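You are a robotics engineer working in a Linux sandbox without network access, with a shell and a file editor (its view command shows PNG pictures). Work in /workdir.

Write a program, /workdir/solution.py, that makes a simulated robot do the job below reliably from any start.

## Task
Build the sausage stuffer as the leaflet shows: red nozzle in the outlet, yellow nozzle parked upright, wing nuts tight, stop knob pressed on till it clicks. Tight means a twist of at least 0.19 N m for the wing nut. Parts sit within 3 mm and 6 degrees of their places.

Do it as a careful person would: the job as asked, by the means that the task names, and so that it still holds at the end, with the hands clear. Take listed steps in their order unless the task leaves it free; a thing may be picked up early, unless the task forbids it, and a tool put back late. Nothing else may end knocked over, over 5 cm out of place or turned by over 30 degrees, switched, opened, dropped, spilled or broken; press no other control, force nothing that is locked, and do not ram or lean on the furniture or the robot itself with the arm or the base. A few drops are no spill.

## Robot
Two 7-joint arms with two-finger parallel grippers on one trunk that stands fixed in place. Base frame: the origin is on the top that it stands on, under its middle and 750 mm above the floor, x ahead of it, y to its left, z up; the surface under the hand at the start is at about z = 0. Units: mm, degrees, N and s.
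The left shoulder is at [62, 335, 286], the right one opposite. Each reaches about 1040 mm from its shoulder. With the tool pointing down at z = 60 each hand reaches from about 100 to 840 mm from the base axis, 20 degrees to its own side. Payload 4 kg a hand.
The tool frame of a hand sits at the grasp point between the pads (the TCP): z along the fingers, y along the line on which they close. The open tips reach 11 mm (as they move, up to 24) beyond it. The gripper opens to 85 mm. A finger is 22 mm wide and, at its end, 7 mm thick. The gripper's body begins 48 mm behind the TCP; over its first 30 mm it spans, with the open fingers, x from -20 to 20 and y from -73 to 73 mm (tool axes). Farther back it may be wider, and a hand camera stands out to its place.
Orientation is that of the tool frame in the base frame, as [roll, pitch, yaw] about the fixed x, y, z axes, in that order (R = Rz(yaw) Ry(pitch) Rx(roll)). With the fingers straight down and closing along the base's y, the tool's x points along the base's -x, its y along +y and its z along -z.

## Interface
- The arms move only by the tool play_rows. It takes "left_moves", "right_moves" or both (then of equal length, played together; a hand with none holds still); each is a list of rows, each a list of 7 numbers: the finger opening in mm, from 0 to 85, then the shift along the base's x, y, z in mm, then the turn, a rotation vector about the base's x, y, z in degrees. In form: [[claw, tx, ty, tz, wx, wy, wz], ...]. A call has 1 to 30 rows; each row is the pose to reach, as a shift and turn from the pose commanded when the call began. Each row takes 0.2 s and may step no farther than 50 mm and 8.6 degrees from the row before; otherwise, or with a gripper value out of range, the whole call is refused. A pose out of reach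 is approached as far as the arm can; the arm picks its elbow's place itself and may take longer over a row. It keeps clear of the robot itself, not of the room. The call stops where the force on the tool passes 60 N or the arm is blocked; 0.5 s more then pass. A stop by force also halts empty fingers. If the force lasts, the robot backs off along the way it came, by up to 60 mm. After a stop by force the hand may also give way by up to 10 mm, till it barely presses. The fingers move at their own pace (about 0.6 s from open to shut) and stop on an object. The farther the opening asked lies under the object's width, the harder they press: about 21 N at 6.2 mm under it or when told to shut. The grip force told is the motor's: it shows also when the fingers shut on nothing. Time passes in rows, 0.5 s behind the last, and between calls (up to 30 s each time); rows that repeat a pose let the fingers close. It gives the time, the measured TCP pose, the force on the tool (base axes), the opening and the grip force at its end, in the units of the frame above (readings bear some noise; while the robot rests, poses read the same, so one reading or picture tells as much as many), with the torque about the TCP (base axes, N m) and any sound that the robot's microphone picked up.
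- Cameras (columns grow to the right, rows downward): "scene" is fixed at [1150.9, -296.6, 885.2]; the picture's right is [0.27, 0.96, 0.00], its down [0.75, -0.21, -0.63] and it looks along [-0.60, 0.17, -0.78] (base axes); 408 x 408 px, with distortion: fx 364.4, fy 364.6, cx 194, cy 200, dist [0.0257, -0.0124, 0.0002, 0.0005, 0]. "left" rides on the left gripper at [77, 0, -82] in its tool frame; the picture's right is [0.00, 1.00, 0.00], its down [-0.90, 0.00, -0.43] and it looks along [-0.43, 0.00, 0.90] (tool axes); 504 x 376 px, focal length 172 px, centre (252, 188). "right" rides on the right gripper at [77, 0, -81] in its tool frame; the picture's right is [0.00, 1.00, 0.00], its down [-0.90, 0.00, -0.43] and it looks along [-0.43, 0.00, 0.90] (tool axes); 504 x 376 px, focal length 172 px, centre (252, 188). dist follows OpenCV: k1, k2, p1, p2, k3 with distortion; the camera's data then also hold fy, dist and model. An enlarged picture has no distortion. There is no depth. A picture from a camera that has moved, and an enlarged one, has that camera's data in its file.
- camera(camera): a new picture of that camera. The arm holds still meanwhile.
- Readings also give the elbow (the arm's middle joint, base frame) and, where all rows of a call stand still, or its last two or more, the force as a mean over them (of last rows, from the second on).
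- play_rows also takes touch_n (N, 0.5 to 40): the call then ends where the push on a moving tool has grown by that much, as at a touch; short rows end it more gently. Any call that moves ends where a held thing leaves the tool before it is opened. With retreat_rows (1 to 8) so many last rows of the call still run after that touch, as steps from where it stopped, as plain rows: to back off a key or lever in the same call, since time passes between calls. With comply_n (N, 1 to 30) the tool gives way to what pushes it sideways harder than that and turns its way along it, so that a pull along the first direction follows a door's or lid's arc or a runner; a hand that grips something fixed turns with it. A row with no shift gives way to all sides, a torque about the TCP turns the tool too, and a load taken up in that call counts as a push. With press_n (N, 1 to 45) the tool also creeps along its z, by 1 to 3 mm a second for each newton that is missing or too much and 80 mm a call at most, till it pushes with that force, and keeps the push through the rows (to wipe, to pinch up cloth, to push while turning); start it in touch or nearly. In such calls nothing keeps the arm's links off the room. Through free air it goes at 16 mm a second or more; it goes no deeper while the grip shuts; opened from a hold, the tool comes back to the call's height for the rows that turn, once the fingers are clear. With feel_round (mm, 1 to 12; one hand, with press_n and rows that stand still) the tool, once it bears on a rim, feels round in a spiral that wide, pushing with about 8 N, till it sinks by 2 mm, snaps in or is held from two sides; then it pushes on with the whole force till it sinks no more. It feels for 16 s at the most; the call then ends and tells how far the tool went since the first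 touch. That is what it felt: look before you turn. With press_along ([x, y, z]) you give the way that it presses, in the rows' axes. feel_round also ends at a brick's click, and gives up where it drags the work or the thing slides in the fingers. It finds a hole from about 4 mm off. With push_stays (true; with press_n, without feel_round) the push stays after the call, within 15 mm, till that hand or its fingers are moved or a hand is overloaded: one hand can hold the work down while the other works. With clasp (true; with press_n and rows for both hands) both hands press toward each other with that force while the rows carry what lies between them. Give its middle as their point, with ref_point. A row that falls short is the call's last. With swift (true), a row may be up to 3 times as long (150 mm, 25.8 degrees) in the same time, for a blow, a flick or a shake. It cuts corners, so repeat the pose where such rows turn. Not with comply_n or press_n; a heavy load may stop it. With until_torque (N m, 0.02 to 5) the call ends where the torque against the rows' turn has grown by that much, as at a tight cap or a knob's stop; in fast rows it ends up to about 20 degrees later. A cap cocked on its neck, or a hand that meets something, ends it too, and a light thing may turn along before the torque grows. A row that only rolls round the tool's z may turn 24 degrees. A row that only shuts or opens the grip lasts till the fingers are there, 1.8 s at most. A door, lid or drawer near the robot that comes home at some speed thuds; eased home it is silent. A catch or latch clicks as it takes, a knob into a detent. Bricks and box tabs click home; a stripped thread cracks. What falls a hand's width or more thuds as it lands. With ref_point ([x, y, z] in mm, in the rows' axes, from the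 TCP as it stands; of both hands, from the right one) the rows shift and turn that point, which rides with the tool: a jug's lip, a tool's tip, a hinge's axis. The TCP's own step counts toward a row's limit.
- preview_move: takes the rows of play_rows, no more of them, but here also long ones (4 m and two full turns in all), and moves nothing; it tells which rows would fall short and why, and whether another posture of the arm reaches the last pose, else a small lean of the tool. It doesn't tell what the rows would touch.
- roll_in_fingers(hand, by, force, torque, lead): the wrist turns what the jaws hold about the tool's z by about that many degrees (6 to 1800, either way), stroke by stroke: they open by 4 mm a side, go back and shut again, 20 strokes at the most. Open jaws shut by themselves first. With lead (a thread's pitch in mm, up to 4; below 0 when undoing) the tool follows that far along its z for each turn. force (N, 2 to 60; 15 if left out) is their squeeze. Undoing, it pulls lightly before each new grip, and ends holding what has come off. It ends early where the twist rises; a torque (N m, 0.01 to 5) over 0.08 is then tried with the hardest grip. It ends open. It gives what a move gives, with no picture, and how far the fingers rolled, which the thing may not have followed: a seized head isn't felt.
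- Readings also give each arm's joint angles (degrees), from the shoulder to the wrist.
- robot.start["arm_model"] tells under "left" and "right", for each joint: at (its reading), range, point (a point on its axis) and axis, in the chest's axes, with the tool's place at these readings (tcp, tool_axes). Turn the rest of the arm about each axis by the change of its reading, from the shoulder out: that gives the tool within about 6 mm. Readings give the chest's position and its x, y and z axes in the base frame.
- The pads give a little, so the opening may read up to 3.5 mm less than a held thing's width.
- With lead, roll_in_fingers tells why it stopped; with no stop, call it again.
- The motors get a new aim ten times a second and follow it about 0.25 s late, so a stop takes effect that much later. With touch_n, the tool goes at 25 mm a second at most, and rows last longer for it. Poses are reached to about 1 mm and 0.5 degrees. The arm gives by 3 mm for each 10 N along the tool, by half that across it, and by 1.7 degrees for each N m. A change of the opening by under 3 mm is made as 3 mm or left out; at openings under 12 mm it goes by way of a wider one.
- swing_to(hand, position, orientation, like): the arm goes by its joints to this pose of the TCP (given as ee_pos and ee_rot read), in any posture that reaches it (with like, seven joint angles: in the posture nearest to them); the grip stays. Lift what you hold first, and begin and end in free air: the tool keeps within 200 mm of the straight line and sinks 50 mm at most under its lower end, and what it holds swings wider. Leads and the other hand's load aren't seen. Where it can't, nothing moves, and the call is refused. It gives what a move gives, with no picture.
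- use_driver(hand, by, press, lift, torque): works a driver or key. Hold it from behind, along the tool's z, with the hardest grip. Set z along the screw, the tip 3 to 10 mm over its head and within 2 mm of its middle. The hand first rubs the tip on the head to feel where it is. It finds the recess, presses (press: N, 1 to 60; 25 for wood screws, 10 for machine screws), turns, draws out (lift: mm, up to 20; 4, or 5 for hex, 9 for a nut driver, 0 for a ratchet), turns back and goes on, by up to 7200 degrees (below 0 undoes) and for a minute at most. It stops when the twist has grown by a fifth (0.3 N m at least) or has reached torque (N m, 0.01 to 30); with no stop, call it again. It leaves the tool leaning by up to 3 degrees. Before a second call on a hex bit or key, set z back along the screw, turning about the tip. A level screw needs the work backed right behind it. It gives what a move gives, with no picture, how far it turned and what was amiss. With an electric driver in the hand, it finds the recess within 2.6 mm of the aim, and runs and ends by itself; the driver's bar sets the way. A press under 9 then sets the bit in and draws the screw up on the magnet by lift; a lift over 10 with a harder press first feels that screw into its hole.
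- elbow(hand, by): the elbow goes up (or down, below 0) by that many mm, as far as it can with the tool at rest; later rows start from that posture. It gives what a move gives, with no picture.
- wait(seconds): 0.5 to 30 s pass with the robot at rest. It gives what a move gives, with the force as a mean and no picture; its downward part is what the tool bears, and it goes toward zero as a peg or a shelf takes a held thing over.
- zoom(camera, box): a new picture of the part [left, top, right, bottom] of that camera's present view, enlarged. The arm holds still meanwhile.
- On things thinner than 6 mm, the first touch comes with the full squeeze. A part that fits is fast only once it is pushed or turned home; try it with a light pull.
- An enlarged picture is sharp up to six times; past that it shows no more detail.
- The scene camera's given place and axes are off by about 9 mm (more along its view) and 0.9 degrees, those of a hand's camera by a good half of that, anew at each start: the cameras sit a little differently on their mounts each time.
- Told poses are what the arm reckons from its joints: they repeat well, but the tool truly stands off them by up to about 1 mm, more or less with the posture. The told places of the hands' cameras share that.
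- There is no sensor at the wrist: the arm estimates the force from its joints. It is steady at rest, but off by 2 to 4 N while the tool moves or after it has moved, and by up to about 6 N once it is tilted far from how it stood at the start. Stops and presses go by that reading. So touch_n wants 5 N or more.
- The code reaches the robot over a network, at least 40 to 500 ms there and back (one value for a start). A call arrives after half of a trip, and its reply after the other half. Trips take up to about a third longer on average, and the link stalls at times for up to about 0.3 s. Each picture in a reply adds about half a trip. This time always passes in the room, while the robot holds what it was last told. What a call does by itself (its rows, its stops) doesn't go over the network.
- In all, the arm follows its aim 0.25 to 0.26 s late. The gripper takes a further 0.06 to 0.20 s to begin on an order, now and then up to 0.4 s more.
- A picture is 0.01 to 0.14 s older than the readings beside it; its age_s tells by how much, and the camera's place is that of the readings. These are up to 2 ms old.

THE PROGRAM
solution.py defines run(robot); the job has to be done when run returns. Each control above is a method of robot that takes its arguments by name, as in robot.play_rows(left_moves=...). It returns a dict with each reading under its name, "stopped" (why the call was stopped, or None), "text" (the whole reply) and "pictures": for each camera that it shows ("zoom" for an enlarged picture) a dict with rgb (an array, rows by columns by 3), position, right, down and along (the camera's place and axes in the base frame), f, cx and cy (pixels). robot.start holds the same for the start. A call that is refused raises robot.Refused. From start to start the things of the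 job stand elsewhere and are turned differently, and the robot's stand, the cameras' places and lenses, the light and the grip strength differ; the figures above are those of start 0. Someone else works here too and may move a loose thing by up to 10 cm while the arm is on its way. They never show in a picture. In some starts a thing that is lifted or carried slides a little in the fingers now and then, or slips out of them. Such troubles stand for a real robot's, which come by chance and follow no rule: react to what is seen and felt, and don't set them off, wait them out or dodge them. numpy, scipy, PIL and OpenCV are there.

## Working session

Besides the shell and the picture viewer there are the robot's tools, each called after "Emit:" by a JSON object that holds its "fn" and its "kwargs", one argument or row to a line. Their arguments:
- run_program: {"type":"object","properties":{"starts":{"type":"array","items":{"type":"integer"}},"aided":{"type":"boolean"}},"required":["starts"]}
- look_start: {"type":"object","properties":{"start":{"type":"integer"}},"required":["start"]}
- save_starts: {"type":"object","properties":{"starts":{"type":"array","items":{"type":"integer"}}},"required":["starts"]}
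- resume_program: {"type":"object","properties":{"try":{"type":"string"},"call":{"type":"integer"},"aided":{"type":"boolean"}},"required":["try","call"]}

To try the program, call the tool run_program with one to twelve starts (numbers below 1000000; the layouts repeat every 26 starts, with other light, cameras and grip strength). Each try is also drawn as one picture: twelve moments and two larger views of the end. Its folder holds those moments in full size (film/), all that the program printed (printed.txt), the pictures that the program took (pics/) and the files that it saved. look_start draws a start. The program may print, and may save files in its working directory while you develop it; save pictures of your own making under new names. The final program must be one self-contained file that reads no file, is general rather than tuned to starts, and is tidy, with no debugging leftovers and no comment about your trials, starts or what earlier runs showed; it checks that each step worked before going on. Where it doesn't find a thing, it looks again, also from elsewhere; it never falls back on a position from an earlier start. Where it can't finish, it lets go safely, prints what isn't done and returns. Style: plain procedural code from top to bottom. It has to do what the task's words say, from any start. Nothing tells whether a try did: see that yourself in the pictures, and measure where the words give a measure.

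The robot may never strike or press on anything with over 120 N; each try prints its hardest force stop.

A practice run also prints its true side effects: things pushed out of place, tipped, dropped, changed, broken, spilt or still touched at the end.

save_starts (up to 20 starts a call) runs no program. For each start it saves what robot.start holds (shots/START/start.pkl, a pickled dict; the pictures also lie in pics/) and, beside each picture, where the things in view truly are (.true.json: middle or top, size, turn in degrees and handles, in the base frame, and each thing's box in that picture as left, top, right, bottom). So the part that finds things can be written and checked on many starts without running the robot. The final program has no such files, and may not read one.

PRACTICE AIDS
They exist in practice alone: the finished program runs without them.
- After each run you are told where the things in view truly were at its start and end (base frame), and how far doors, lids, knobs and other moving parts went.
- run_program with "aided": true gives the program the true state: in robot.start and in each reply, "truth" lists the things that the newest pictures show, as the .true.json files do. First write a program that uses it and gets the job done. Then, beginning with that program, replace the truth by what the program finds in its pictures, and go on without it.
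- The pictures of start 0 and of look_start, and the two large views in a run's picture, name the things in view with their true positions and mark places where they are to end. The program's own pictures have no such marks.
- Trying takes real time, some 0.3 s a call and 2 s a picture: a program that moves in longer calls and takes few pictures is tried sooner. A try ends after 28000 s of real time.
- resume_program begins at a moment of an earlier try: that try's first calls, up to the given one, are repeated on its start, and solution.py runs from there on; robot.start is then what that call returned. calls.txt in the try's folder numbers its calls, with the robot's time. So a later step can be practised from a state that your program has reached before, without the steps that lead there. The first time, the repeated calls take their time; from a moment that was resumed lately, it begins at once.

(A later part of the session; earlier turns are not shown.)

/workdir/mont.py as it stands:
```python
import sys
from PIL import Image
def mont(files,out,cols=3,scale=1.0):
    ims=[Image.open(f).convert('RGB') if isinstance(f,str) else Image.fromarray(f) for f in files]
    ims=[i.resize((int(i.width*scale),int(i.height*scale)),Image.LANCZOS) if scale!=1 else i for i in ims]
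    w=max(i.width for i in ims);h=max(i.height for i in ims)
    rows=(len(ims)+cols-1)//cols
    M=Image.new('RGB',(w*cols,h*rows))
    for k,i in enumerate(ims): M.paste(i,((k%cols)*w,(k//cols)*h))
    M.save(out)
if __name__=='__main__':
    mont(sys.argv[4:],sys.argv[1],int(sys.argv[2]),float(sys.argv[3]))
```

Emit:
{"fn": "run_program", "kwargs": {
  "starts": [0,2,5,12,13,16,19,22,25],
  "aided": true
}}

```text
start 0: the program ran to its end; ended at 28 s after 18 calls; force stops 0; side effects: none; picture: runs/009_start0/film.png
truly, at the start (base frame, mm): barrel gasket middle [755.0, -365.0, 23.0], turned 135.0 degrees; stuffer barrel middle [608.0, -308.0, 72.0], turned 51.0 degrees; stuffer piston middle [827.0, -258.0, 104.0], turned -54.0 degrees; gear head middle [201.0, 127.0, 38.0], turned -64.0 degrees; thick washer middle [668.0, -102.0, 22.0], turned 135.0 degrees; thick washer middle [629.0, -63.0, 22.0], turned 135.0 degrees; stuffer crank middle [732.0, -208.0, 25.0], turned 135.0 degrees; wide nozzle middle [338.0, 207.0, 34.0], turned 169.0 degrees; thin nozzle middle [383.0, 125.0, 70.0], turned 131.0 degrees; nozzle fork middle [503.0, 63.0, 47.0], turned 135.0 degrees; wing nut middle [524.0, 41.0, 23.0], turned 111.0 degrees; wing nut middle [560.0, 105.0, 11.0], turned 77.0 degrees; stop knob middle [530.0, -28.0, 26.0], turned -12.0 degrees; stuffer bed middle [445.0, -119.0, 113.0], turned 135.0 degrees; sausage stuffer leaflet middle [431.0, -487.0, 133.0], turned 133.0 degrees; stuffer board middle [484.0, -95.0, 16.0], turned 135.0 degrees
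truly, at the end (base frame, mm): barrel gasket middle [755.0, -365.0, 23.0], turned 135.0 degrees; stuffer barrel middle [608.0, -308.0, 72.0], turned 51.0 degrees; stuffer piston middle [827.0, -258.0, 104.0], turned -54.0 degrees; gear head middle [201.0, 127.0, 38.0], turned -64.0 degrees; thick washer middle [668.0, -102.0, 22.0], turned 135.0 degrees; thick washer middle [629.0, -63.0, 22.0], turned 135.0 degrees; stuffer crank middle [732.0, -208.0, 25.0], turned 135.0 degrees; wide nozzle middle [338.0, 207.0, 34.0], turned 169.0 degrees; thin nozzle middle [383.0, 125.0, 70.0], turned 131.0 degrees; nozzle fork middle [503.0, 63.0, 47.0], turned 135.0 degrees; wing nut middle [524.0, 41.0, 23.0], turned 111.0 degrees; wing nut middle [560.0, 105.0, 11.0], turned 77.0 degrees; stop knob middle [530.0, -28.0, 26.0], turned -12.0 degrees; sausage stuffer leaflet middle [431.0, -487.0, 133.0], turned 133.0 degrees; stuffer bed middle [445.0, -119.0, 113.0], turned 135.0 degrees; stuffer board middle [484.0, -95.0, 16.0], turned 135.0 degrees

start 2: the program ran to its end; ended at 28 s after 18 calls; force stops 0; side effects: none; picture: runs/009_start2/film.png
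truly, at the start (base frame, mm): barrel gasket middle [755.0, -295.0, 23.0], turned 135.0 degrees; stuffer barrel middle [543.0, -169.0, 72.0], turned 42.0 degrees; stuffer piston middle [634.0, -244.0, 104.0], turned -41.0 degrees; gear head middle [194.0, 130.0, 38.0], turned -99.0 degrees; thick washer middle [668.0, -32.0, 22.0], turned 135.0 degrees; thick washer middle [629.0, 7.0, 22.0], turned 135.0 degrees; stuffer crank middle [732.0, -137.0, 25.0], turned 135.0 degrees; wide nozzle middle [338.0, 278.0, 34.0], turned 169.0 degrees; thin nozzle middle [392.0, 160.0, 70.0], turned -140.0 degrees; nozzle fork middle [503.0, 133.0, 47.0], turned 135.0 degrees; wing nut middle [584.0, 140.0, 11.0], turned 165.0 degrees; wing nut middle [340.0, -148.0, 8.0], turned 136.0 degrees; stop knob middle [652.0, 74.0, 13.0], turned 131.0 degrees; sausage stuffer leaflet middle [467.0, -412.0, 133.0], turned 136.0 degrees; stuffer bed middle [445.0, -49.0, 113.0], turned 135.0 degrees; stuffer board middle [484.0, -25.0, 16.0], turned 135.0 degrees
truly, at the end (base frame, mm): barrel gasket middle [755.0, -295.0, 23.0], turned 135.0 degrees; stuffer barrel middle [543.0, -169.0, 72.0], turned 42.0 degrees; stuffer piston middle [634.0, -244.0, 104.0], turned -41.0 degrees; gear head middle [194.0, 130.0, 38.0], turned -99.0 degrees; thick washer middle [668.0, -32.0, 22.0], turned 135.0 degrees; thick washer middle [629.0, 7.0, 22.0], turned 135.0 degrees; stuffer crank middle [732.0, -137.0, 25.0], turned 135.0 degrees; wide nozzle middle [338.0, 278.0, 34.0], turned 169.0 degrees; thin nozzle middle [392.0, 160.0, 70.0], turned -140.0 degrees; nozzle fork middle [503.0, 133.0, 47.0], turned 135.0 degrees; wing nut middle [584.0, 140.0, 11.0], turned 165.0 degrees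; wing nut middle [340.0, -148.0, 8.0], turned 136.0 degrees; stop knob middle [652.0, 74.0, 13.0], turned 131.0 degrees; sausage stuffer leaflet middle [467.0, -412.0, 133.0], turned 136.0 degrees; stuffer bed middle [445.0, -49.0, 113.0], turned 135.0 degrees; stuffer board middle [484.0, -25.0, 16.0], turned 135.0 degrees

start 5: the program ran to its end; ended at 29 s after 18 calls; force stops 0; side effects: none; picture: runs/009_start5/film.png
truly, at the start (base frame, mm): barrel gasket middle [755.0, -365.0, 23.0], turned 135.0 degrees; stuffer barrel middle [734.0, -498.0, 68.0], turned -60.0 degrees; stuffer piston middle [832.0, -290.0, 104.0], turned -135.0 degrees; gear head middle [155.0, 71.0, 38.0], turned 120.0 degrees; thick washer middle [668.0, -102.0, 22.0], turned 135.0 degrees; thick washer middle [629.0, -63.0, 22.0], turned 135.0 degrees; stuffer crank middle [732.0, -208.0, 25.0], turned 135.0 degrees; wide nozzle middle [338.0, 207.0, 34.0], turned 169.0 degrees; thin nozzle middle [624.0, -157.0, 70.0], turned -71.0 degrees; nozzle fork middle [503.0, 63.0, 47.0], turned 135.0 degrees; wing nut middle [331.0, 103.0, 23.0], turned 163.0 degrees; wing nut middle [245.0, -57.0, 23.0], turned 170.0 degrees; stop knob middle [474.0, -257.0, 26.0], turned -107.0 degrees; sausage stuffer leaflet middle [461.0, -468.0, 133.0], turned 135.0 degrees; stuffer bed middle [445.0, -119.0, 113.0], turned 135.0 degrees; stuffer board middle [484.0, -95.0, 16.0], turned 135.0 degrees
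truly, at the end (base frame, mm): barrel gasket middle [755.0, -365.0, 23.0], turned 135.0 degrees; stuffer barrel middle [734.0, -498.0, 68.0], turned -60.0 degrees; stuffer piston middle [832.0, -290.0, 104.0], turned -135.0 degrees; gear head middle [155.0, 71.0, 38.0], turned 120.0 degrees; thick washer middle [668.0, -102.0, 22.0], turned 135.0 degrees; thick washer middle [629.0, -63.0, 22.0], turned 135.0 degrees; stuffer crank middle [732.0, -208.0, 25.0], turned 135.0 degrees; wide nozzle middle [338.0, 207.0, 34.0], turned 169.0 degrees; thin nozzle middle [624.0, -157.0, 70.0], turned -71.0 degrees; nozzle fork middle [503.0, 63.0, 47.0], turned 135.0 degrees; wing nut middle [331.0, 103.0, 23.0], turned 163.0 degrees; wing nut middle [245.0, -57.0, 23.0], turned 170.0 degrees; stop knob middle [474.0, -257.0, 26.0], turned -107.0 degrees; sausage stuffer leaflet middle [461.0, -468.0, 133.0], turned 135.0 degrees; stuffer bed middle [445.0, -119.0, 113.0], turned 135.0 degrees; stuffer board middle [484.0, -95.0, 16.0], turned 135.0 degrees

start 12: the program ran to its end; ended at 25 s after 18 calls; force stops 0; side effects: none; picture: runs/009_start12/film.png
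truly, at the start (base frame, mm): barrel gasket middle [755.0, -224.0, 23.0], turned 135.0 degrees; stuffer barrel middle [645.0, -160.0, 72.0], turned -138.0 degrees; stuffer piston middle [661.0, -300.0, 104.0], turned 135.0 degrees; gear head middle [254.0, 184.0, 38.0], turned 103.0 degrees; thick washer middle [668.0, 39.0, 22.0], turned 135.0 degrees; thick washer middle [629.0, 78.0, 22.0], turned 135.0 degrees; stuffer crank middle [732.0, -66.0, 25.0], turned 135.0 degrees; wide nozzle middle [338.0, 348.0, 34.0], turned 169.0 degrees; thin nozzle middle [137.0, 300.0, 70.0], turned -127.0 degrees; nozzle fork middle [503.0, 204.0, 47.0], turned 135.0 degrees; wing nut middle [458.0, 327.0, 15.0], turned -37.0 degrees; wing nut middle [528.0, -70.0, 23.0], turned -93.0 degrees; stop knob middle [564.0, -116.0, 26.0], turned 179.0 degrees; sausage stuffer leaflet middle [471.0, -321.0, 133.0], turned 135.0 degrees; stuffer bed middle [445.0, 22.0, 113.0], turned 135.0 degrees; stuffer board middle [484.0, 46.0, 16.0], turned 135.0 degrees
truly, at the end (base frame, mm): barrel gasket middle [755.0, -224.0, 23.0], turned 135.0 degrees; stuffer barrel middle [645.0, -160.0, 72.0], turned -138.0 degrees; stuffer piston middle [661.0, -300.0, 104.0], turned 135.0 degrees; gear head middle [254.0, 184.0, 38.0], turned 103.0 degrees; thick washer middle [668.0, 39.0, 22.0], turned 135.0 degrees; thick washer middle [629.0, 78.0, 22.0], turned 135.0 degrees; stuffer crank middle [732.0, -66.0, 25.0], turned 135.0 degrees; wide nozzle middle [338.0, 348.0, 34.0], turned 169.0 degrees; thin nozzle middle [137.0, 300.0, 70.0], turned -127.0 degrees; nozzle fork middle [503.0, 204.0, 47.0], turned 135.0 degrees; wing nut middle [458.0, 327.0, 15.0], turned -37.0 degrees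; wing nut middle [528.0, -70.0, 23.0], turned -93.0 degrees; stop knob middle [564.0, -116.0, 26.0], turned 179.0 degrees; sausage stuffer leaflet middle [471.0, -321.0, 133.0], turned 135.0 degrees; stuffer bed middle [445.0, 22.0, 113.0], turned 135.0 degrees; stuffer board middle [484.0, 46.0, 16.0], turned 135.0 degrees

start 13: the program ran to its end; ended at 27 s after 18 calls; force stops 0; side effects: none; picture: runs/009_start13/film.png
truly, at the start (base frame, mm): barrel gasket middle [755.0, -436.0, 23.0], turned 135.0 degrees; stuffer barrel middle [646.0, -366.0, 72.0], turned 9.0 degrees; stuffer piston middle [661.0, -512.0, 104.0], turned 135.0 degrees; gear head middle [266.0, -13.0, 38.0], turned 0.0 degrees; thick washer middle [668.0, -173.0, 22.0], turned 135.0 degrees; thick washer middle [629.0, -134.0, 22.0], turned 135.0 degrees; stuffer crank middle [732.0, -279.0, 25.0], turned 135.0 degrees; wide nozzle middle [338.0, 136.0, 34.0], turned 169.0 degrees; thin nozzle middle [520.0, -44.0, 70.0], turned 52.0 degrees; nozzle fork middle [503.0, -8.0, 47.0], turned 135.0 degrees; wing nut middle [474.0, 113.0, 11.0], turned 52.0 degrees; wing nut middle [237.0, -177.0, 12.0], turned -89.0 degrees; stop knob middle [543.0, -273.0, 26.0], turned 148.0 degrees; sausage stuffer leaflet middle [417.0, -532.0, 133.0], turned 134.0 degrees; stuffer bed middle [445.0, -190.0, 113.0], turned 135.0 degrees; stuffer board middle [484.0, -166.0, 16.0], turned 135.0 degrees
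truly, at the end (base frame, mm): barrel gasket middle [755.0, -436.0, 23.0], turned 135.0 degrees; stuffer barrel middle [646.0, -366.0, 72.0], turned 9.0 degrees; stuffer piston middle [661.0, -512.0, 104.0], turned 135.0 degrees; gear head middle [266.0, -13.0, 38.0], turned 0.0 degrees; thick washer middle [668.0, -173.0, 22.0], turned 135.0 degrees; thick washer middle [629.0, -134.0, 22.0], turned 135.0 degrees; stuffer crank middle [732.0, -279.0, 25.0], turned 135.0 degrees; wide nozzle middle [338.0, 136.0, 34.0], turned 169.0 degrees; thin nozzle middle [520.0, -44.0, 70.0], turned 52.0 degrees; nozzle fork middle [503.0, -8.0, 47.0], turned 135.0 degrees; wing nut middle [474.0, 113.0, 11.0], turned 52.0 degrees; wing nut middle [237.0, -177.0, 12.0], turned -89.0 degrees; stop knob middle [543.0, -273.0, 26.0], turned 148.0 degrees; sausage stuffer leaflet middle [417.0, -532.0, 133.0], turned 134.0 degrees; stuffer bed middle [445.0, -190.0, 113.0], turned 135.0 degrees; stuffer board middle [484.0, -166.0, 16.0], turned 135.0 degrees

start 16: the program ran to its end; ended at 27 s after 18 calls; force stops 0; side effects: none; picture: runs/009_start16/film.png
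truly, at the start (base frame, mm): barrel gasket middle [754.0, -295.0, 23.0], turned 135.0 degrees; stuffer barrel middle [639.0, -217.0, 72.0], turned 20.0 degrees; stuffer piston middle [696.0, -378.0, 104.0], turned -45.0 degrees; gear head middle [293.0, 107.0, 38.0], turned 71.0 degrees; thick washer middle [668.0, -32.0, 22.0], turned 135.0 degrees; thick washer middle [629.0, 7.0, 22.0], turned 135.0 degrees; stuffer crank middle [732.0, -137.0, 25.0], turned 135.0 degrees; wide nozzle middle [338.0, 278.0, 34.0], turned 169.0 degrees; thin nozzle middle [114.0, 192.0, 70.0], turned 56.0 degrees; nozzle fork middle [503.0, 133.0, 47.0], turned 135.0 degrees; wing nut middle [641.0, 95.0, 11.0], turned -19.0 degrees; wing nut middle [585.0, 154.0, 8.0], turned 135.0 degrees; stop knob middle [832.0, -242.0, 26.0], turned 34.0 degrees; stuffer bed middle [445.0, -49.0, 113.0], turned 135.0 degrees; sausage stuffer leaflet middle [445.0, -423.0, 133.0], turned 135.0 degrees; stuffer board middle [484.0, -25.0, 16.0], turned 135.0 degrees
truly, at the end (base frame, mm): barrel gasket middle [754.0, -295.0, 23.0], turned 135.0 degrees; stuffer barrel middle [639.0, -217.0, 72.0], turned 20.0 degrees; stuffer piston middle [696.0, -378.0, 104.0], turned -45.0 degrees; gear head middle [293.0, 107.0, 38.0], turned 71.0 degrees; thick washer middle [668.0, -32.0, 22.0], turned 135.0 degrees; thick washer middle [629.0, 7.0, 22.0], turned 135.0 degrees; stuffer crank middle [732.0, -137.0, 25.0], turned 135.0 degrees; wide nozzle middle [338.0, 278.0, 34.0], turned 169.0 degrees; thin nozzle middle [114.0, 192.0, 70.0], turned 56.0 degrees; nozzle fork middle [503.0, 133.0, 47.0], turned 135.0 degrees; wing nut middle [641.0, 95.0, 11.0], turned -19.0 degrees; wing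 nut middle [585.0, 154.0, 8.0], turned 135.0 degrees; stop knob middle [832.0, -242.0, 26.0], turned 34.0 degrees; sausage stuffer leaflet middle [445.0, -423.0, 133.0], turned 135.0 degrees; stuffer bed middle [445.0, -49.0, 113.0], turned 135.0 degrees; stuffer board middle [484.0, -25.0, 16.0], turned 135.0 degrees

start 19: the program ran to its end; ended at 26 s after 18 calls; force stops 0; side effects: none; picture: runs/009_start19/film.png
truly, at the start (base frame, mm): barrel gasket middle [719.0, -259.0, 23.0], turned 135.0 degrees; stuffer barrel middle [798.0, -166.0, 72.0], turned -136.0 degrees; stuffer piston middle [626.0, -336.0, 104.0], turned 135.0 degrees; gear head middle [172.0, 186.0, 38.0], turned -47.0 degrees; thick washer middle [633.0, 4.0, 22.0], turned 135.0 degrees; thick washer middle [594.0, 43.0, 22.0], turned 135.0 degrees; stuffer crank middle [696.0, -102.0, 25.0], turned 135.0 degrees; wide nozzle middle [302.0, 313.0, 34.0], turned 169.0 degrees; thin nozzle middle [315.0, 200.0, 70.0], turned 45.0 degrees; nozzle fork middle [468.0, 169.0, 47.0], turned 135.0 degrees; wing nut middle [407.0, 340.0, 11.0], turned -121.0 degrees; wing nut middle [431.0, 289.0, 11.0], turned 90.0 degrees; stop knob middle [652.0, -193.0, 26.0], turned -101.0 degrees; sausage stuffer leaflet middle [402.0, -357.0, 133.0], turned 137.0 degrees; stuffer bed middle [409.0, -13.0, 113.0], turned 135.0 degrees; stuffer board middle [449.0, 11.0, 16.0], turned 135.0 degrees
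truly, at the end (base frame, mm): barrel gasket middle [719.0, -259.0, 23.0], turned 135.0 degrees; stuffer barrel middle [798.0, -166.0, 72.0], turned -136.0 degrees; stuffer piston middle [626.0, -336.0, 104.0], turned 135.0 degrees; gear head middle [172.0, 186.0, 38.0], turned -47.0 degrees; thick washer middle [633.0, 4.0, 22.0], turned 135.0 degrees; thick washer middle [594.0, 43.0, 22.0], turned 135.0 degrees; stuffer crank middle [696.0, -102.0, 25.0], turned 135.0 degrees; wide nozzle middle [302.0, 313.0, 34.0], turned 169.0 degrees; thin nozzle middle [315.0, 200.0, 70.0], turned 45.0 degrees; nozzle fork middle [468.0, 169.0, 47.0], turned 135.0 degrees; wing nut middle [407.0, 340.0, 11.0], turned -121.0 degrees; wing nut middle [431.0, 289.0, 11.0], turned 90.0 degrees; stop knob middle [652.0, -193.0, 26.0], turned -101.0 degrees; sausage stuffer leaflet middle [402.0, -357.0, 133.0], turned 137.0 degrees; stuffer bed middle [409.0, -13.0, 113.0], turned 135.0 degrees; stuffer board middle [449.0, 11.0, 16.0], turned 135.0 degrees

start 22: the program ran to its end; ended at 32 s after 18 calls; force stops 0; side effects: none; picture: runs/009_start22/film.png
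truly, at the start (base frame, mm): barrel gasket middle [719.0, -330.0, 23.0], turned 135.0 degrees; stuffer barrel middle [535.0, -283.0, 72.0], turned -159.0 degrees; stuffer piston middle [795.0, -254.0, 104.0], turned -94.0 degrees; gear head middle [170.0, 133.0, 38.0], turned -64.0 degrees; thick washer middle [633.0, -67.0, 22.0], turned 135.0 degrees; thick washer middle [594.0, -28.0, 22.0], turned 135.0 degrees; stuffer crank middle [696.0, -172.0, 25.0], turned 135.0 degrees; wide nozzle middle [302.0, 242.0, 34.0], turned 169.0 degrees; thin nozzle middle [458.0, 157.0, 70.0], turned 135.0 degrees; nozzle fork middle [468.0, 98.0, 47.0], turned 135.0 degrees; wing nut middle [764.0, -113.0, 11.0], turned -137.0 degrees; wing nut middle [596.0, -223.0, 23.0], turned 22.0 degrees; stop knob middle [383.0, 88.0, 26.0], turned -6.0 degrees; sausage stuffer leaflet middle [406.0, -456.0, 133.0], turned 126.0 degrees; stuffer bed middle [409.0, -84.0, 113.0], turned 135.0 degrees; stuffer board middle [449.0, -60.0, 16.0], turned 135.0 degrees
truly, at the end (base frame, mm): barrel gasket middle [719.0, -330.0, 23.0], turned 135.0 degrees; stuffer barrel middle [535.0, -283.0, 72.0], turned -159.0 degrees; stuffer piston middle [795.0, -254.0, 104.0], turned -94.0 degrees; gear head middle [170.0, 133.0, 38.0], turned -64.0 degrees; thick washer middle [633.0, -67.0, 22.0], turned 135.0 degrees; thick washer middle [594.0, -28.0, 22.0], turned 135.0 degrees; stuffer crank middle [696.0, -172.0, 25.0], turned 135.0 degrees; wide nozzle middle [302.0, 242.0, 34.0], turned 169.0 degrees; thin nozzle middle [458.0, 157.0, 70.0], turned 135.0 degrees; nozzle fork middle [468.0, 98.0, 47.0], turned 135.0 degrees; wing nut middle [764.0, -113.0, 11.0], turned -137.0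 degrees; wing nut middle [596.0, -223.0, 23.0], turned 22.0 degrees; stop knob middle [383.0, 88.0, 26.0], turned -6.0 degrees; sausage stuffer leaflet middle [406.0, -456.0, 133.0], turned 126.0 degrees; stuffer bed middle [409.0, -84.0, 113.0], turned 135.0 degrees; stuffer board middle [449.0, -60.0, 16.0], turned 135.0 degrees

start 25: the program ran to its end; ended at 29 s after 18 calls; force stops 0; side effects: none; picture: runs/009_start25/film.png
truly, at the start (base frame, mm): barrel gasket middle [755.0, -295.0, 23.0], turned 135.0 degrees; stuffer barrel middle [576.0, -208.0, 72.0], turned 154.0 degrees; stuffer piston middle [661.0, -371.0, 104.0], turned 135.0 degrees; gear head middle [142.0, 143.0, 38.0], turned 49.0 degrees; thick washer middle [668.0, -32.0, 22.0], turned 135.0 degrees; thick washer middle [629.0, 7.0, 22.0], turned 135.0 degrees; stuffer crank middle [732.0, -137.0, 25.0], turned 135.0 degrees; wide nozzle middle [338.0, 278.0, 34.0], turned 168.0 degrees; thin nozzle middle [314.0, 212.0, 70.0], turned 65.0 degrees; nozzle fork middle [503.0, 133.0, 47.0], turned 135.0 degrees; wing nut middle [464.0, -189.0, 23.0], turned 1.0 degrees; wing nut middle [359.0, -131.0, 23.0], turned 22.0 degrees; stop knob middle [350.0, 18.0, 26.0], turned -8.0 degrees; sausage stuffer leaflet middle [430.0, -419.0, 133.0], turned 134.0 degrees; stuffer board middle [484.0, -25.0, 16.0], turned 135.0 degrees; stuffer bed middle [445.0, -49.0, 113.0], turned 135.0 degrees
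truly, at the end (base frame, mm): barrel gasket middle [755.0, -295.0, 23.0], turned 135.0 degrees; stuffer barrel middle [576.0, -208.0, 72.0], turned 154.0 degrees; stuffer piston middle [661.0, -371.0, 104.0], turned 135.0 degrees; gear head middle [142.0, 143.0, 38.0], turned 49.0 degrees; thick washer middle [668.0, -32.0, 22.0], turned 135.0 degrees; thick washer middle [629.0, 7.0, 22.0], turned 135.0 degrees; stuffer crank middle [732.0, -137.0, 25.0], turned 135.0 degrees; wide nozzle middle [338.0, 278.0, 34.0], turned 168.0 degrees; thin nozzle middle [314.0, 212.0, 70.0], turned 65.0 degrees; nozzle fork middle [503.0, 133.0, 47.0], turned 135.0 degrees; wing nut middle [464.0, -189.0, 23.0], turned 1.0 degrees; wing nut middle [359.0, -131.0, 23.0], turned 22.0 degrees; stop knob middle [350.0, 18.0, 26.0], turned -8.0 degrees; sausage stuffer leaflet middle [430.0, -419.0, 133.0], turned 134.0 degrees; stuffer bed middle [445.0, -49.0, 113.0], turned 135.0 degrees; stuffer board middle [484.0, -25.0, 16.0], turned 135.0 degrees
```

```bash
cd /workdir; python3 mont.py /tmp/a.png 4 0.75 $(for s in 5 12 16; do ls runs/009_start$s/pics/*zoom.png | sed -n '1p;5p;7p;11p'; done)
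```

```text
(no output)
```

View /tmp/a.png

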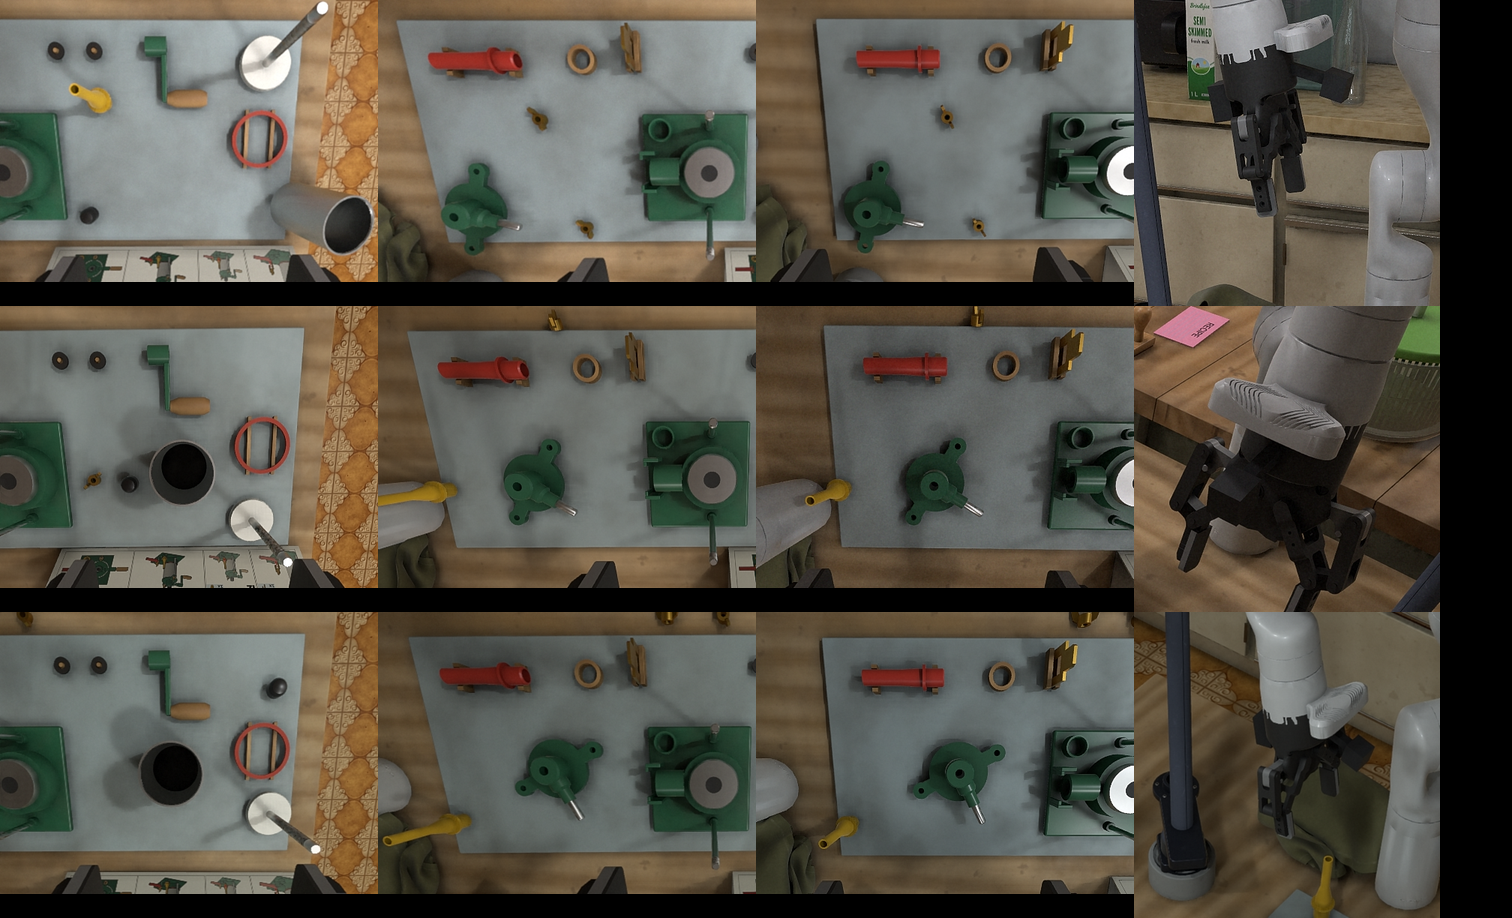

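```bash
cd /workdir && ls && wc -l src/* *.py
```

```text
bedP.pkl
bedP2.pkl
body.py
kin0.py
lib0.py
m_bed.py
m_fin.py
m_parts.py
mfit.py
mont.py
mrun.py
pics
runs
shots
solution.py
src
start0
t.py
tr.py
   80 src/ex0.py
  227 src/geo.py
  123 src/parts.py
   21 body.py
   49 kin0.py
   46 lib0.py
   21 m_bed.py
   22 m_fin.py
   40 m_parts.py
   60 mfit.py
   12 mont.py
   12 mrun.py
  101 solution.py
   24 t.py
    7 tr.py
  845 total
```

```bash
cd /workdir && cat src/geo.py
```

```text
from functools import lru_cache

import cv2
import numpy as np
from scipy.spatial.transform import Rotation

X, Y, Z = np.eye(3)


# ---------------------------------------------------------------- poses (4 x 4, mm, degrees)

def shift(x=0.0, y=0.0, z=0.0):
    T = np.eye(4)
    T[:3, 3] = x, y, z
    return T


def turn(x=0.0, y=0.0, z=0.0):
    T = np.eye(4)
    T[:3, :3] = cv2.Rodrigues(np.radians(np.array([x, y, z], float)))[0]
    return T


def inv(T):
    return np.linalg.inv(T)


def apply(T, points):
    return np.asarray(points, float) @ T[:3, :3].T + T[:3, 3]


def rotvec(T):
    return Rotation.from_matrix(T[:3, :3]).as_rotvec(degrees=True)


def norm(v):
    return np.linalg.norm(v, axis=-1)


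def unit(v):
    return v / np.maximum(norm(v), 1e-9)[..., None]


def heading(v):
    return np.degrees(np.arctan2(v[1], v[0]))


def wrap(angle):
    return (angle + 180) % 360 - 180


def angle_between(a, b):
    return np.degrees(np.arccos(np.clip(unit(a) @ unit(b), -1, 1)))


def tip_onto(a, b):
    """The smallest turn that takes the direction a to b."""
    return turn(*unit(np.cross(a, b) + 1e-9 * np.cross(a, [0.6, 0.8, 0])) * angle_between(a, b))


def about(point, T):
    return shift(*point) @ T @ shift(*-np.asarray(point))


# ---------------------------------------------------------------- shapes

def solid(kind, outline, place, depth=0.0, colour=None):
    """A turned outline of (r, z), or an outline of (x, y) drawn out along z, with its distance table."""
    outline = np.array(outline, float)
    x, y = outline.T
    if x @ np.roll(y, -1) < y @ np.roll(x, -1):
        outline = outline[::-1]
    return dict(kind=kind, outline=outline, place=place, back=inv(place), depth=depth, colour=colour)


def lathe(outline, place=np.eye(4), colour=None):
    return solid("lathe", outline, place, colour=colour)


def tube(inner, outer, low, high, place=np.eye(4), colour=None):
    return lathe([(inner, low), (outer, low), (outer, high), (inner, high)], place, colour)


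def prism(outline, depth, place=np.eye(4), colour=None):
    return solid("prism", outline, place, depth, colour)


def box(x0, x1, y0, y1, z0, z1, colour=None):
    return prism([(x0, y0), (x1, y0), (x1, y1), (x0, y1)], abs(z1 - z0), shift(z=(z0 + z1) / 2), colour)


def outline_distance(body, q):
    """Signed distance of plane points from a body's outline, read from a table that is made at first use."""
    if "table" not in body:
        outline = body["outline"].copy()
        if body["kind"] == "lathe":
            outline[outline[:, 0] == 0, 0] = -9
        low = outline.min(0) - 8
        cell = max(0.1, np.ptp(outline, axis=0).max() / 1200)
        mask = np.zeros(((outline.max(0) + 8 - low) / cell).astype(int)[::-1] + 1, np.uint8)
        cv2.fillPoly(mask, [np.round((outline - low) / cell * 16).astype(np.int32)], 1, shift=4)
        table = cv2.distanceTransform(1 - mask, cv2.DIST_L2, 5) - cv2.distanceTransform(mask, cv2.DIST_L2, 5)
        body["table"] = (table + mask) * cell, low, cell
    table, low, cell = body["table"]
    col, row = (q[0] - low[0]) / cell, (q[1] - low[1]) / cell
    c, r = np.clip(col, 0, table.shape[1] - 1), np.clip(row, 0, table.shape[0] - 1)
    near = table[(r + 0.5).astype(int), (c + 0.5).astype(int)]
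    far = np.hypot(col - c, row - r) * cell
    return np.where(far > 0, np.maximum(far + 8, np.hypot(far, near)), near)


def distance(shape, points):
    """Signed distance of points (in the shape's frame) from a list of bodies."""
    least = np.full(points.shape[:-1], 1e4)
    for body in shape:
        x, y, z = np.moveaxis(apply(body["back"], points), -1, 0)
        if body["kind"] == "lathe":
            d = outline_distance(body, (np.hypot(x, y), z))
        else:
            a, b = outline_distance(body, (x, y)), np.abs(z) - body["depth"] / 2
            d = np.where((a > 0) & (b > 0), np.hypot(a, b), np.maximum(a, b))
        least = np.minimum(least, d)
    return least


def body_edges(body, eye, round_count=48, line_count=10):
    """Points along the creases and the contour of a body: place, direction, length, and whether they can show."""
    e = apply(body["back"], eye)
    a = body["outline"]
    b = np.roll(a, -1, 0)
    normal = unit(b - a)[:, ::-1] * [1, -1]
    before = np.roll(normal, 1, 0)
    sharp = (normal * before).sum(1) < 0.87
    share = (np.arange(line_count) + 0.5) / line_count
    out = []

    def line(p, q, shows):
        out.append((p + share[:, None] * (q - p), np.tile(unit(q - p), (line_count, 1)),
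                    np.full(line_count, norm(q - p) / line_count), np.full(line_count, shows)))

    if body["kind"] == "lathe":
        angles = np.arange(round_count) * 2 * np.pi / round_count
        radial = np.column_stack([np.cos(angles), np.sin(angles), 0 * angles])
        along = np.cross(Z, radial)
        for i, (r, z) in enumerate(a):
            if r > 0:
                sight = np.column_stack([radial @ e - r, np.full(round_count, e[2] - z)])
                one, two = sight @ normal[i] > 0, sight @ before[i] > 0
                out.append((r * radial + z * Z, along, np.full(round_count, 2 * np.pi * r / round_count),
                            (one | two) if sharp[i] else (one != two)))
            if normal[i, 0] > 0.3:
                cos = (r - (e[2] - z) * normal[i, 1] / normal[i, 0]) / max(np.hypot(e[0], e[1]), 1e-6)
                for side in (-1, 1):
                    t = np.arctan2(e[1], e[0]) + side * np.arccos(np.clip(cos, -1, 1))
                    way = np.array([np.cos(t), np.sin(t), 0])
                    line(r * way + z * Z, b[i, 0] * way + b[i, 1] * Z, abs(cos) < 1)
    else:
        half = body["depth"] / 2
        for i in range(len(a)):
            one, two = (e[:2] - a[i]) @ normal[i] > 0, (e[:2] - a[i]) @ before[i] > 0
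            line(np.r_[a[i], -half], np.r_[a[i], half], (one or two) if sharp[i] else (one != two))
            for z in (-half, half):
                line(np.r_[a[i], z], np.r_[b[i], z], one or (e[2] - z) * z > 0)
    points, ways, lengths, shows = (np.concatenate(column) for column in zip(*out))
    return apply(body["place"], points), ways @ body["place"][:3, :3].T, lengths, shows


def shape_edges(shape, eye):
    return [np.concatenate(column) for column in zip(*(body_edges(body, eye) for body in shape))]


def hidden(points, eye, things):
    """Which points are hidden from the eye by things, a list of (shape, pose)."""
    steps = np.r_[np.geomspace(0.7, 16, 12), np.arange(19, 130, 3.0), np.arange(130, 250, 6.0)]
    rays = points[:, None] + unit(eye - points)[:, None] * np.minimum(steps, norm(eye - points)[:, None] - 35)[..., None]
    covered = np.zeros(len(points), bool)
    for shape, T in things:
        covered |= (distance(shape, apply(inv(T), rays)) < -0.3).any(1)
    return covered


# ---------------------------------------------------------------- pictures

def project(pic, points):
    """Pixel places of base points, and their depths."""
    local = apply(inv(pic["pose"]), points)
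    depth = np.maximum(local[..., 2], 1.0)
    return local[..., :2] / depth[..., None] * pic["f"] + pic["centre"], depth


def sample(image, pixels):
    flat = np.asarray(pixels, np.float32).reshape(-1, 2)
    padded = np.zeros((-(-len(flat) // 1024) * 1024 + 1024, 2), np.float32)
    padded[:len(flat)] = flat
    values = cv2.remap(image, padded.reshape(-1, 1024, 2), None, cv2.INTER_LINEAR, borderMode=cv2.BORDER_REPLICATE)
    return values.reshape(len(padded), -1)[:len(flat)].reshape(pixels.shape[:-1] + image.shape[2:])


def inside(pic, pixels, rim=2):
    height, width = pic["rgb"].shape[:2]
    return ((pixels >= rim) & (pixels <= [width - 1 - rim, height - 1 - rim])).all(-1)


def edge_profile(pic, pixels, normals, reach):
    """Strength (0 to 1) of the edges met along each normal, with the offsets in pixels at which it is read."""
    pitch = max(0.5, reach / 16)
    offsets = np.arange(-np.ceil(reach / pitch) - 3, np.ceil(reach / pitch) + 4) * pitch
    blur = max(0.7, round(pitch * 0.8))
    if blur not in pic["blurred"]:
        pic["blurred"][blur] = cv2.GaussianBlur(np.log(pic["rgb"].astype(np.float32) + 14), (0, 0), blur)
    across = pixels[:, None] + offsets[:, None] * normals[:, None]
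    along = (normals[:, ::-1] * [1, -1])[:, None] * max(1.5, blur)
    values = sum(sample(pic["blurred"][blur], across + k * along) for k in (-2, -1, 0, 1, 2)) / 5
    slope = (values[:, 2:] - values[:, :-2]) / (2 * pitch) * (blur + 0.6)
    grey = slope.mean(-1)
    return np.sqrt(grey ** 2 + 3 * ((slope - grey[..., None]) ** 2).mean(-1)), offsets[1:-1]


def match_edges(pic, pixels, normals, spread):
    """For each model point the offset of the likely picture edge along its normal, and how sure that is."""
    strength, offsets = edge_profile(pic, pixels, normals, 2.5 * spread + 1)
    left, mid, right = strength[:, :-2], strength[:, 1:-1], strength[:, 2:]
    peak = (mid > left) & (mid >= right)
    place = offsets[1:-1] + (offsets[1] - offsets[0]) * (left - right) / np.minimum(2 * (left - 2 * mid + right), -1e-9) * peak
    weight = peak * mid ** 3 / (mid ** 3 + 0.03 ** 3) * (0.5 + np.minimum(mid, 0.25) * 2) * np.exp(-0.5 * (place / spread) ** 2)
    total = (weight ** 2).sum(1) + 1e-9
    return (weight ** 2 * place).sum(1) / total, weight.max(1)
```

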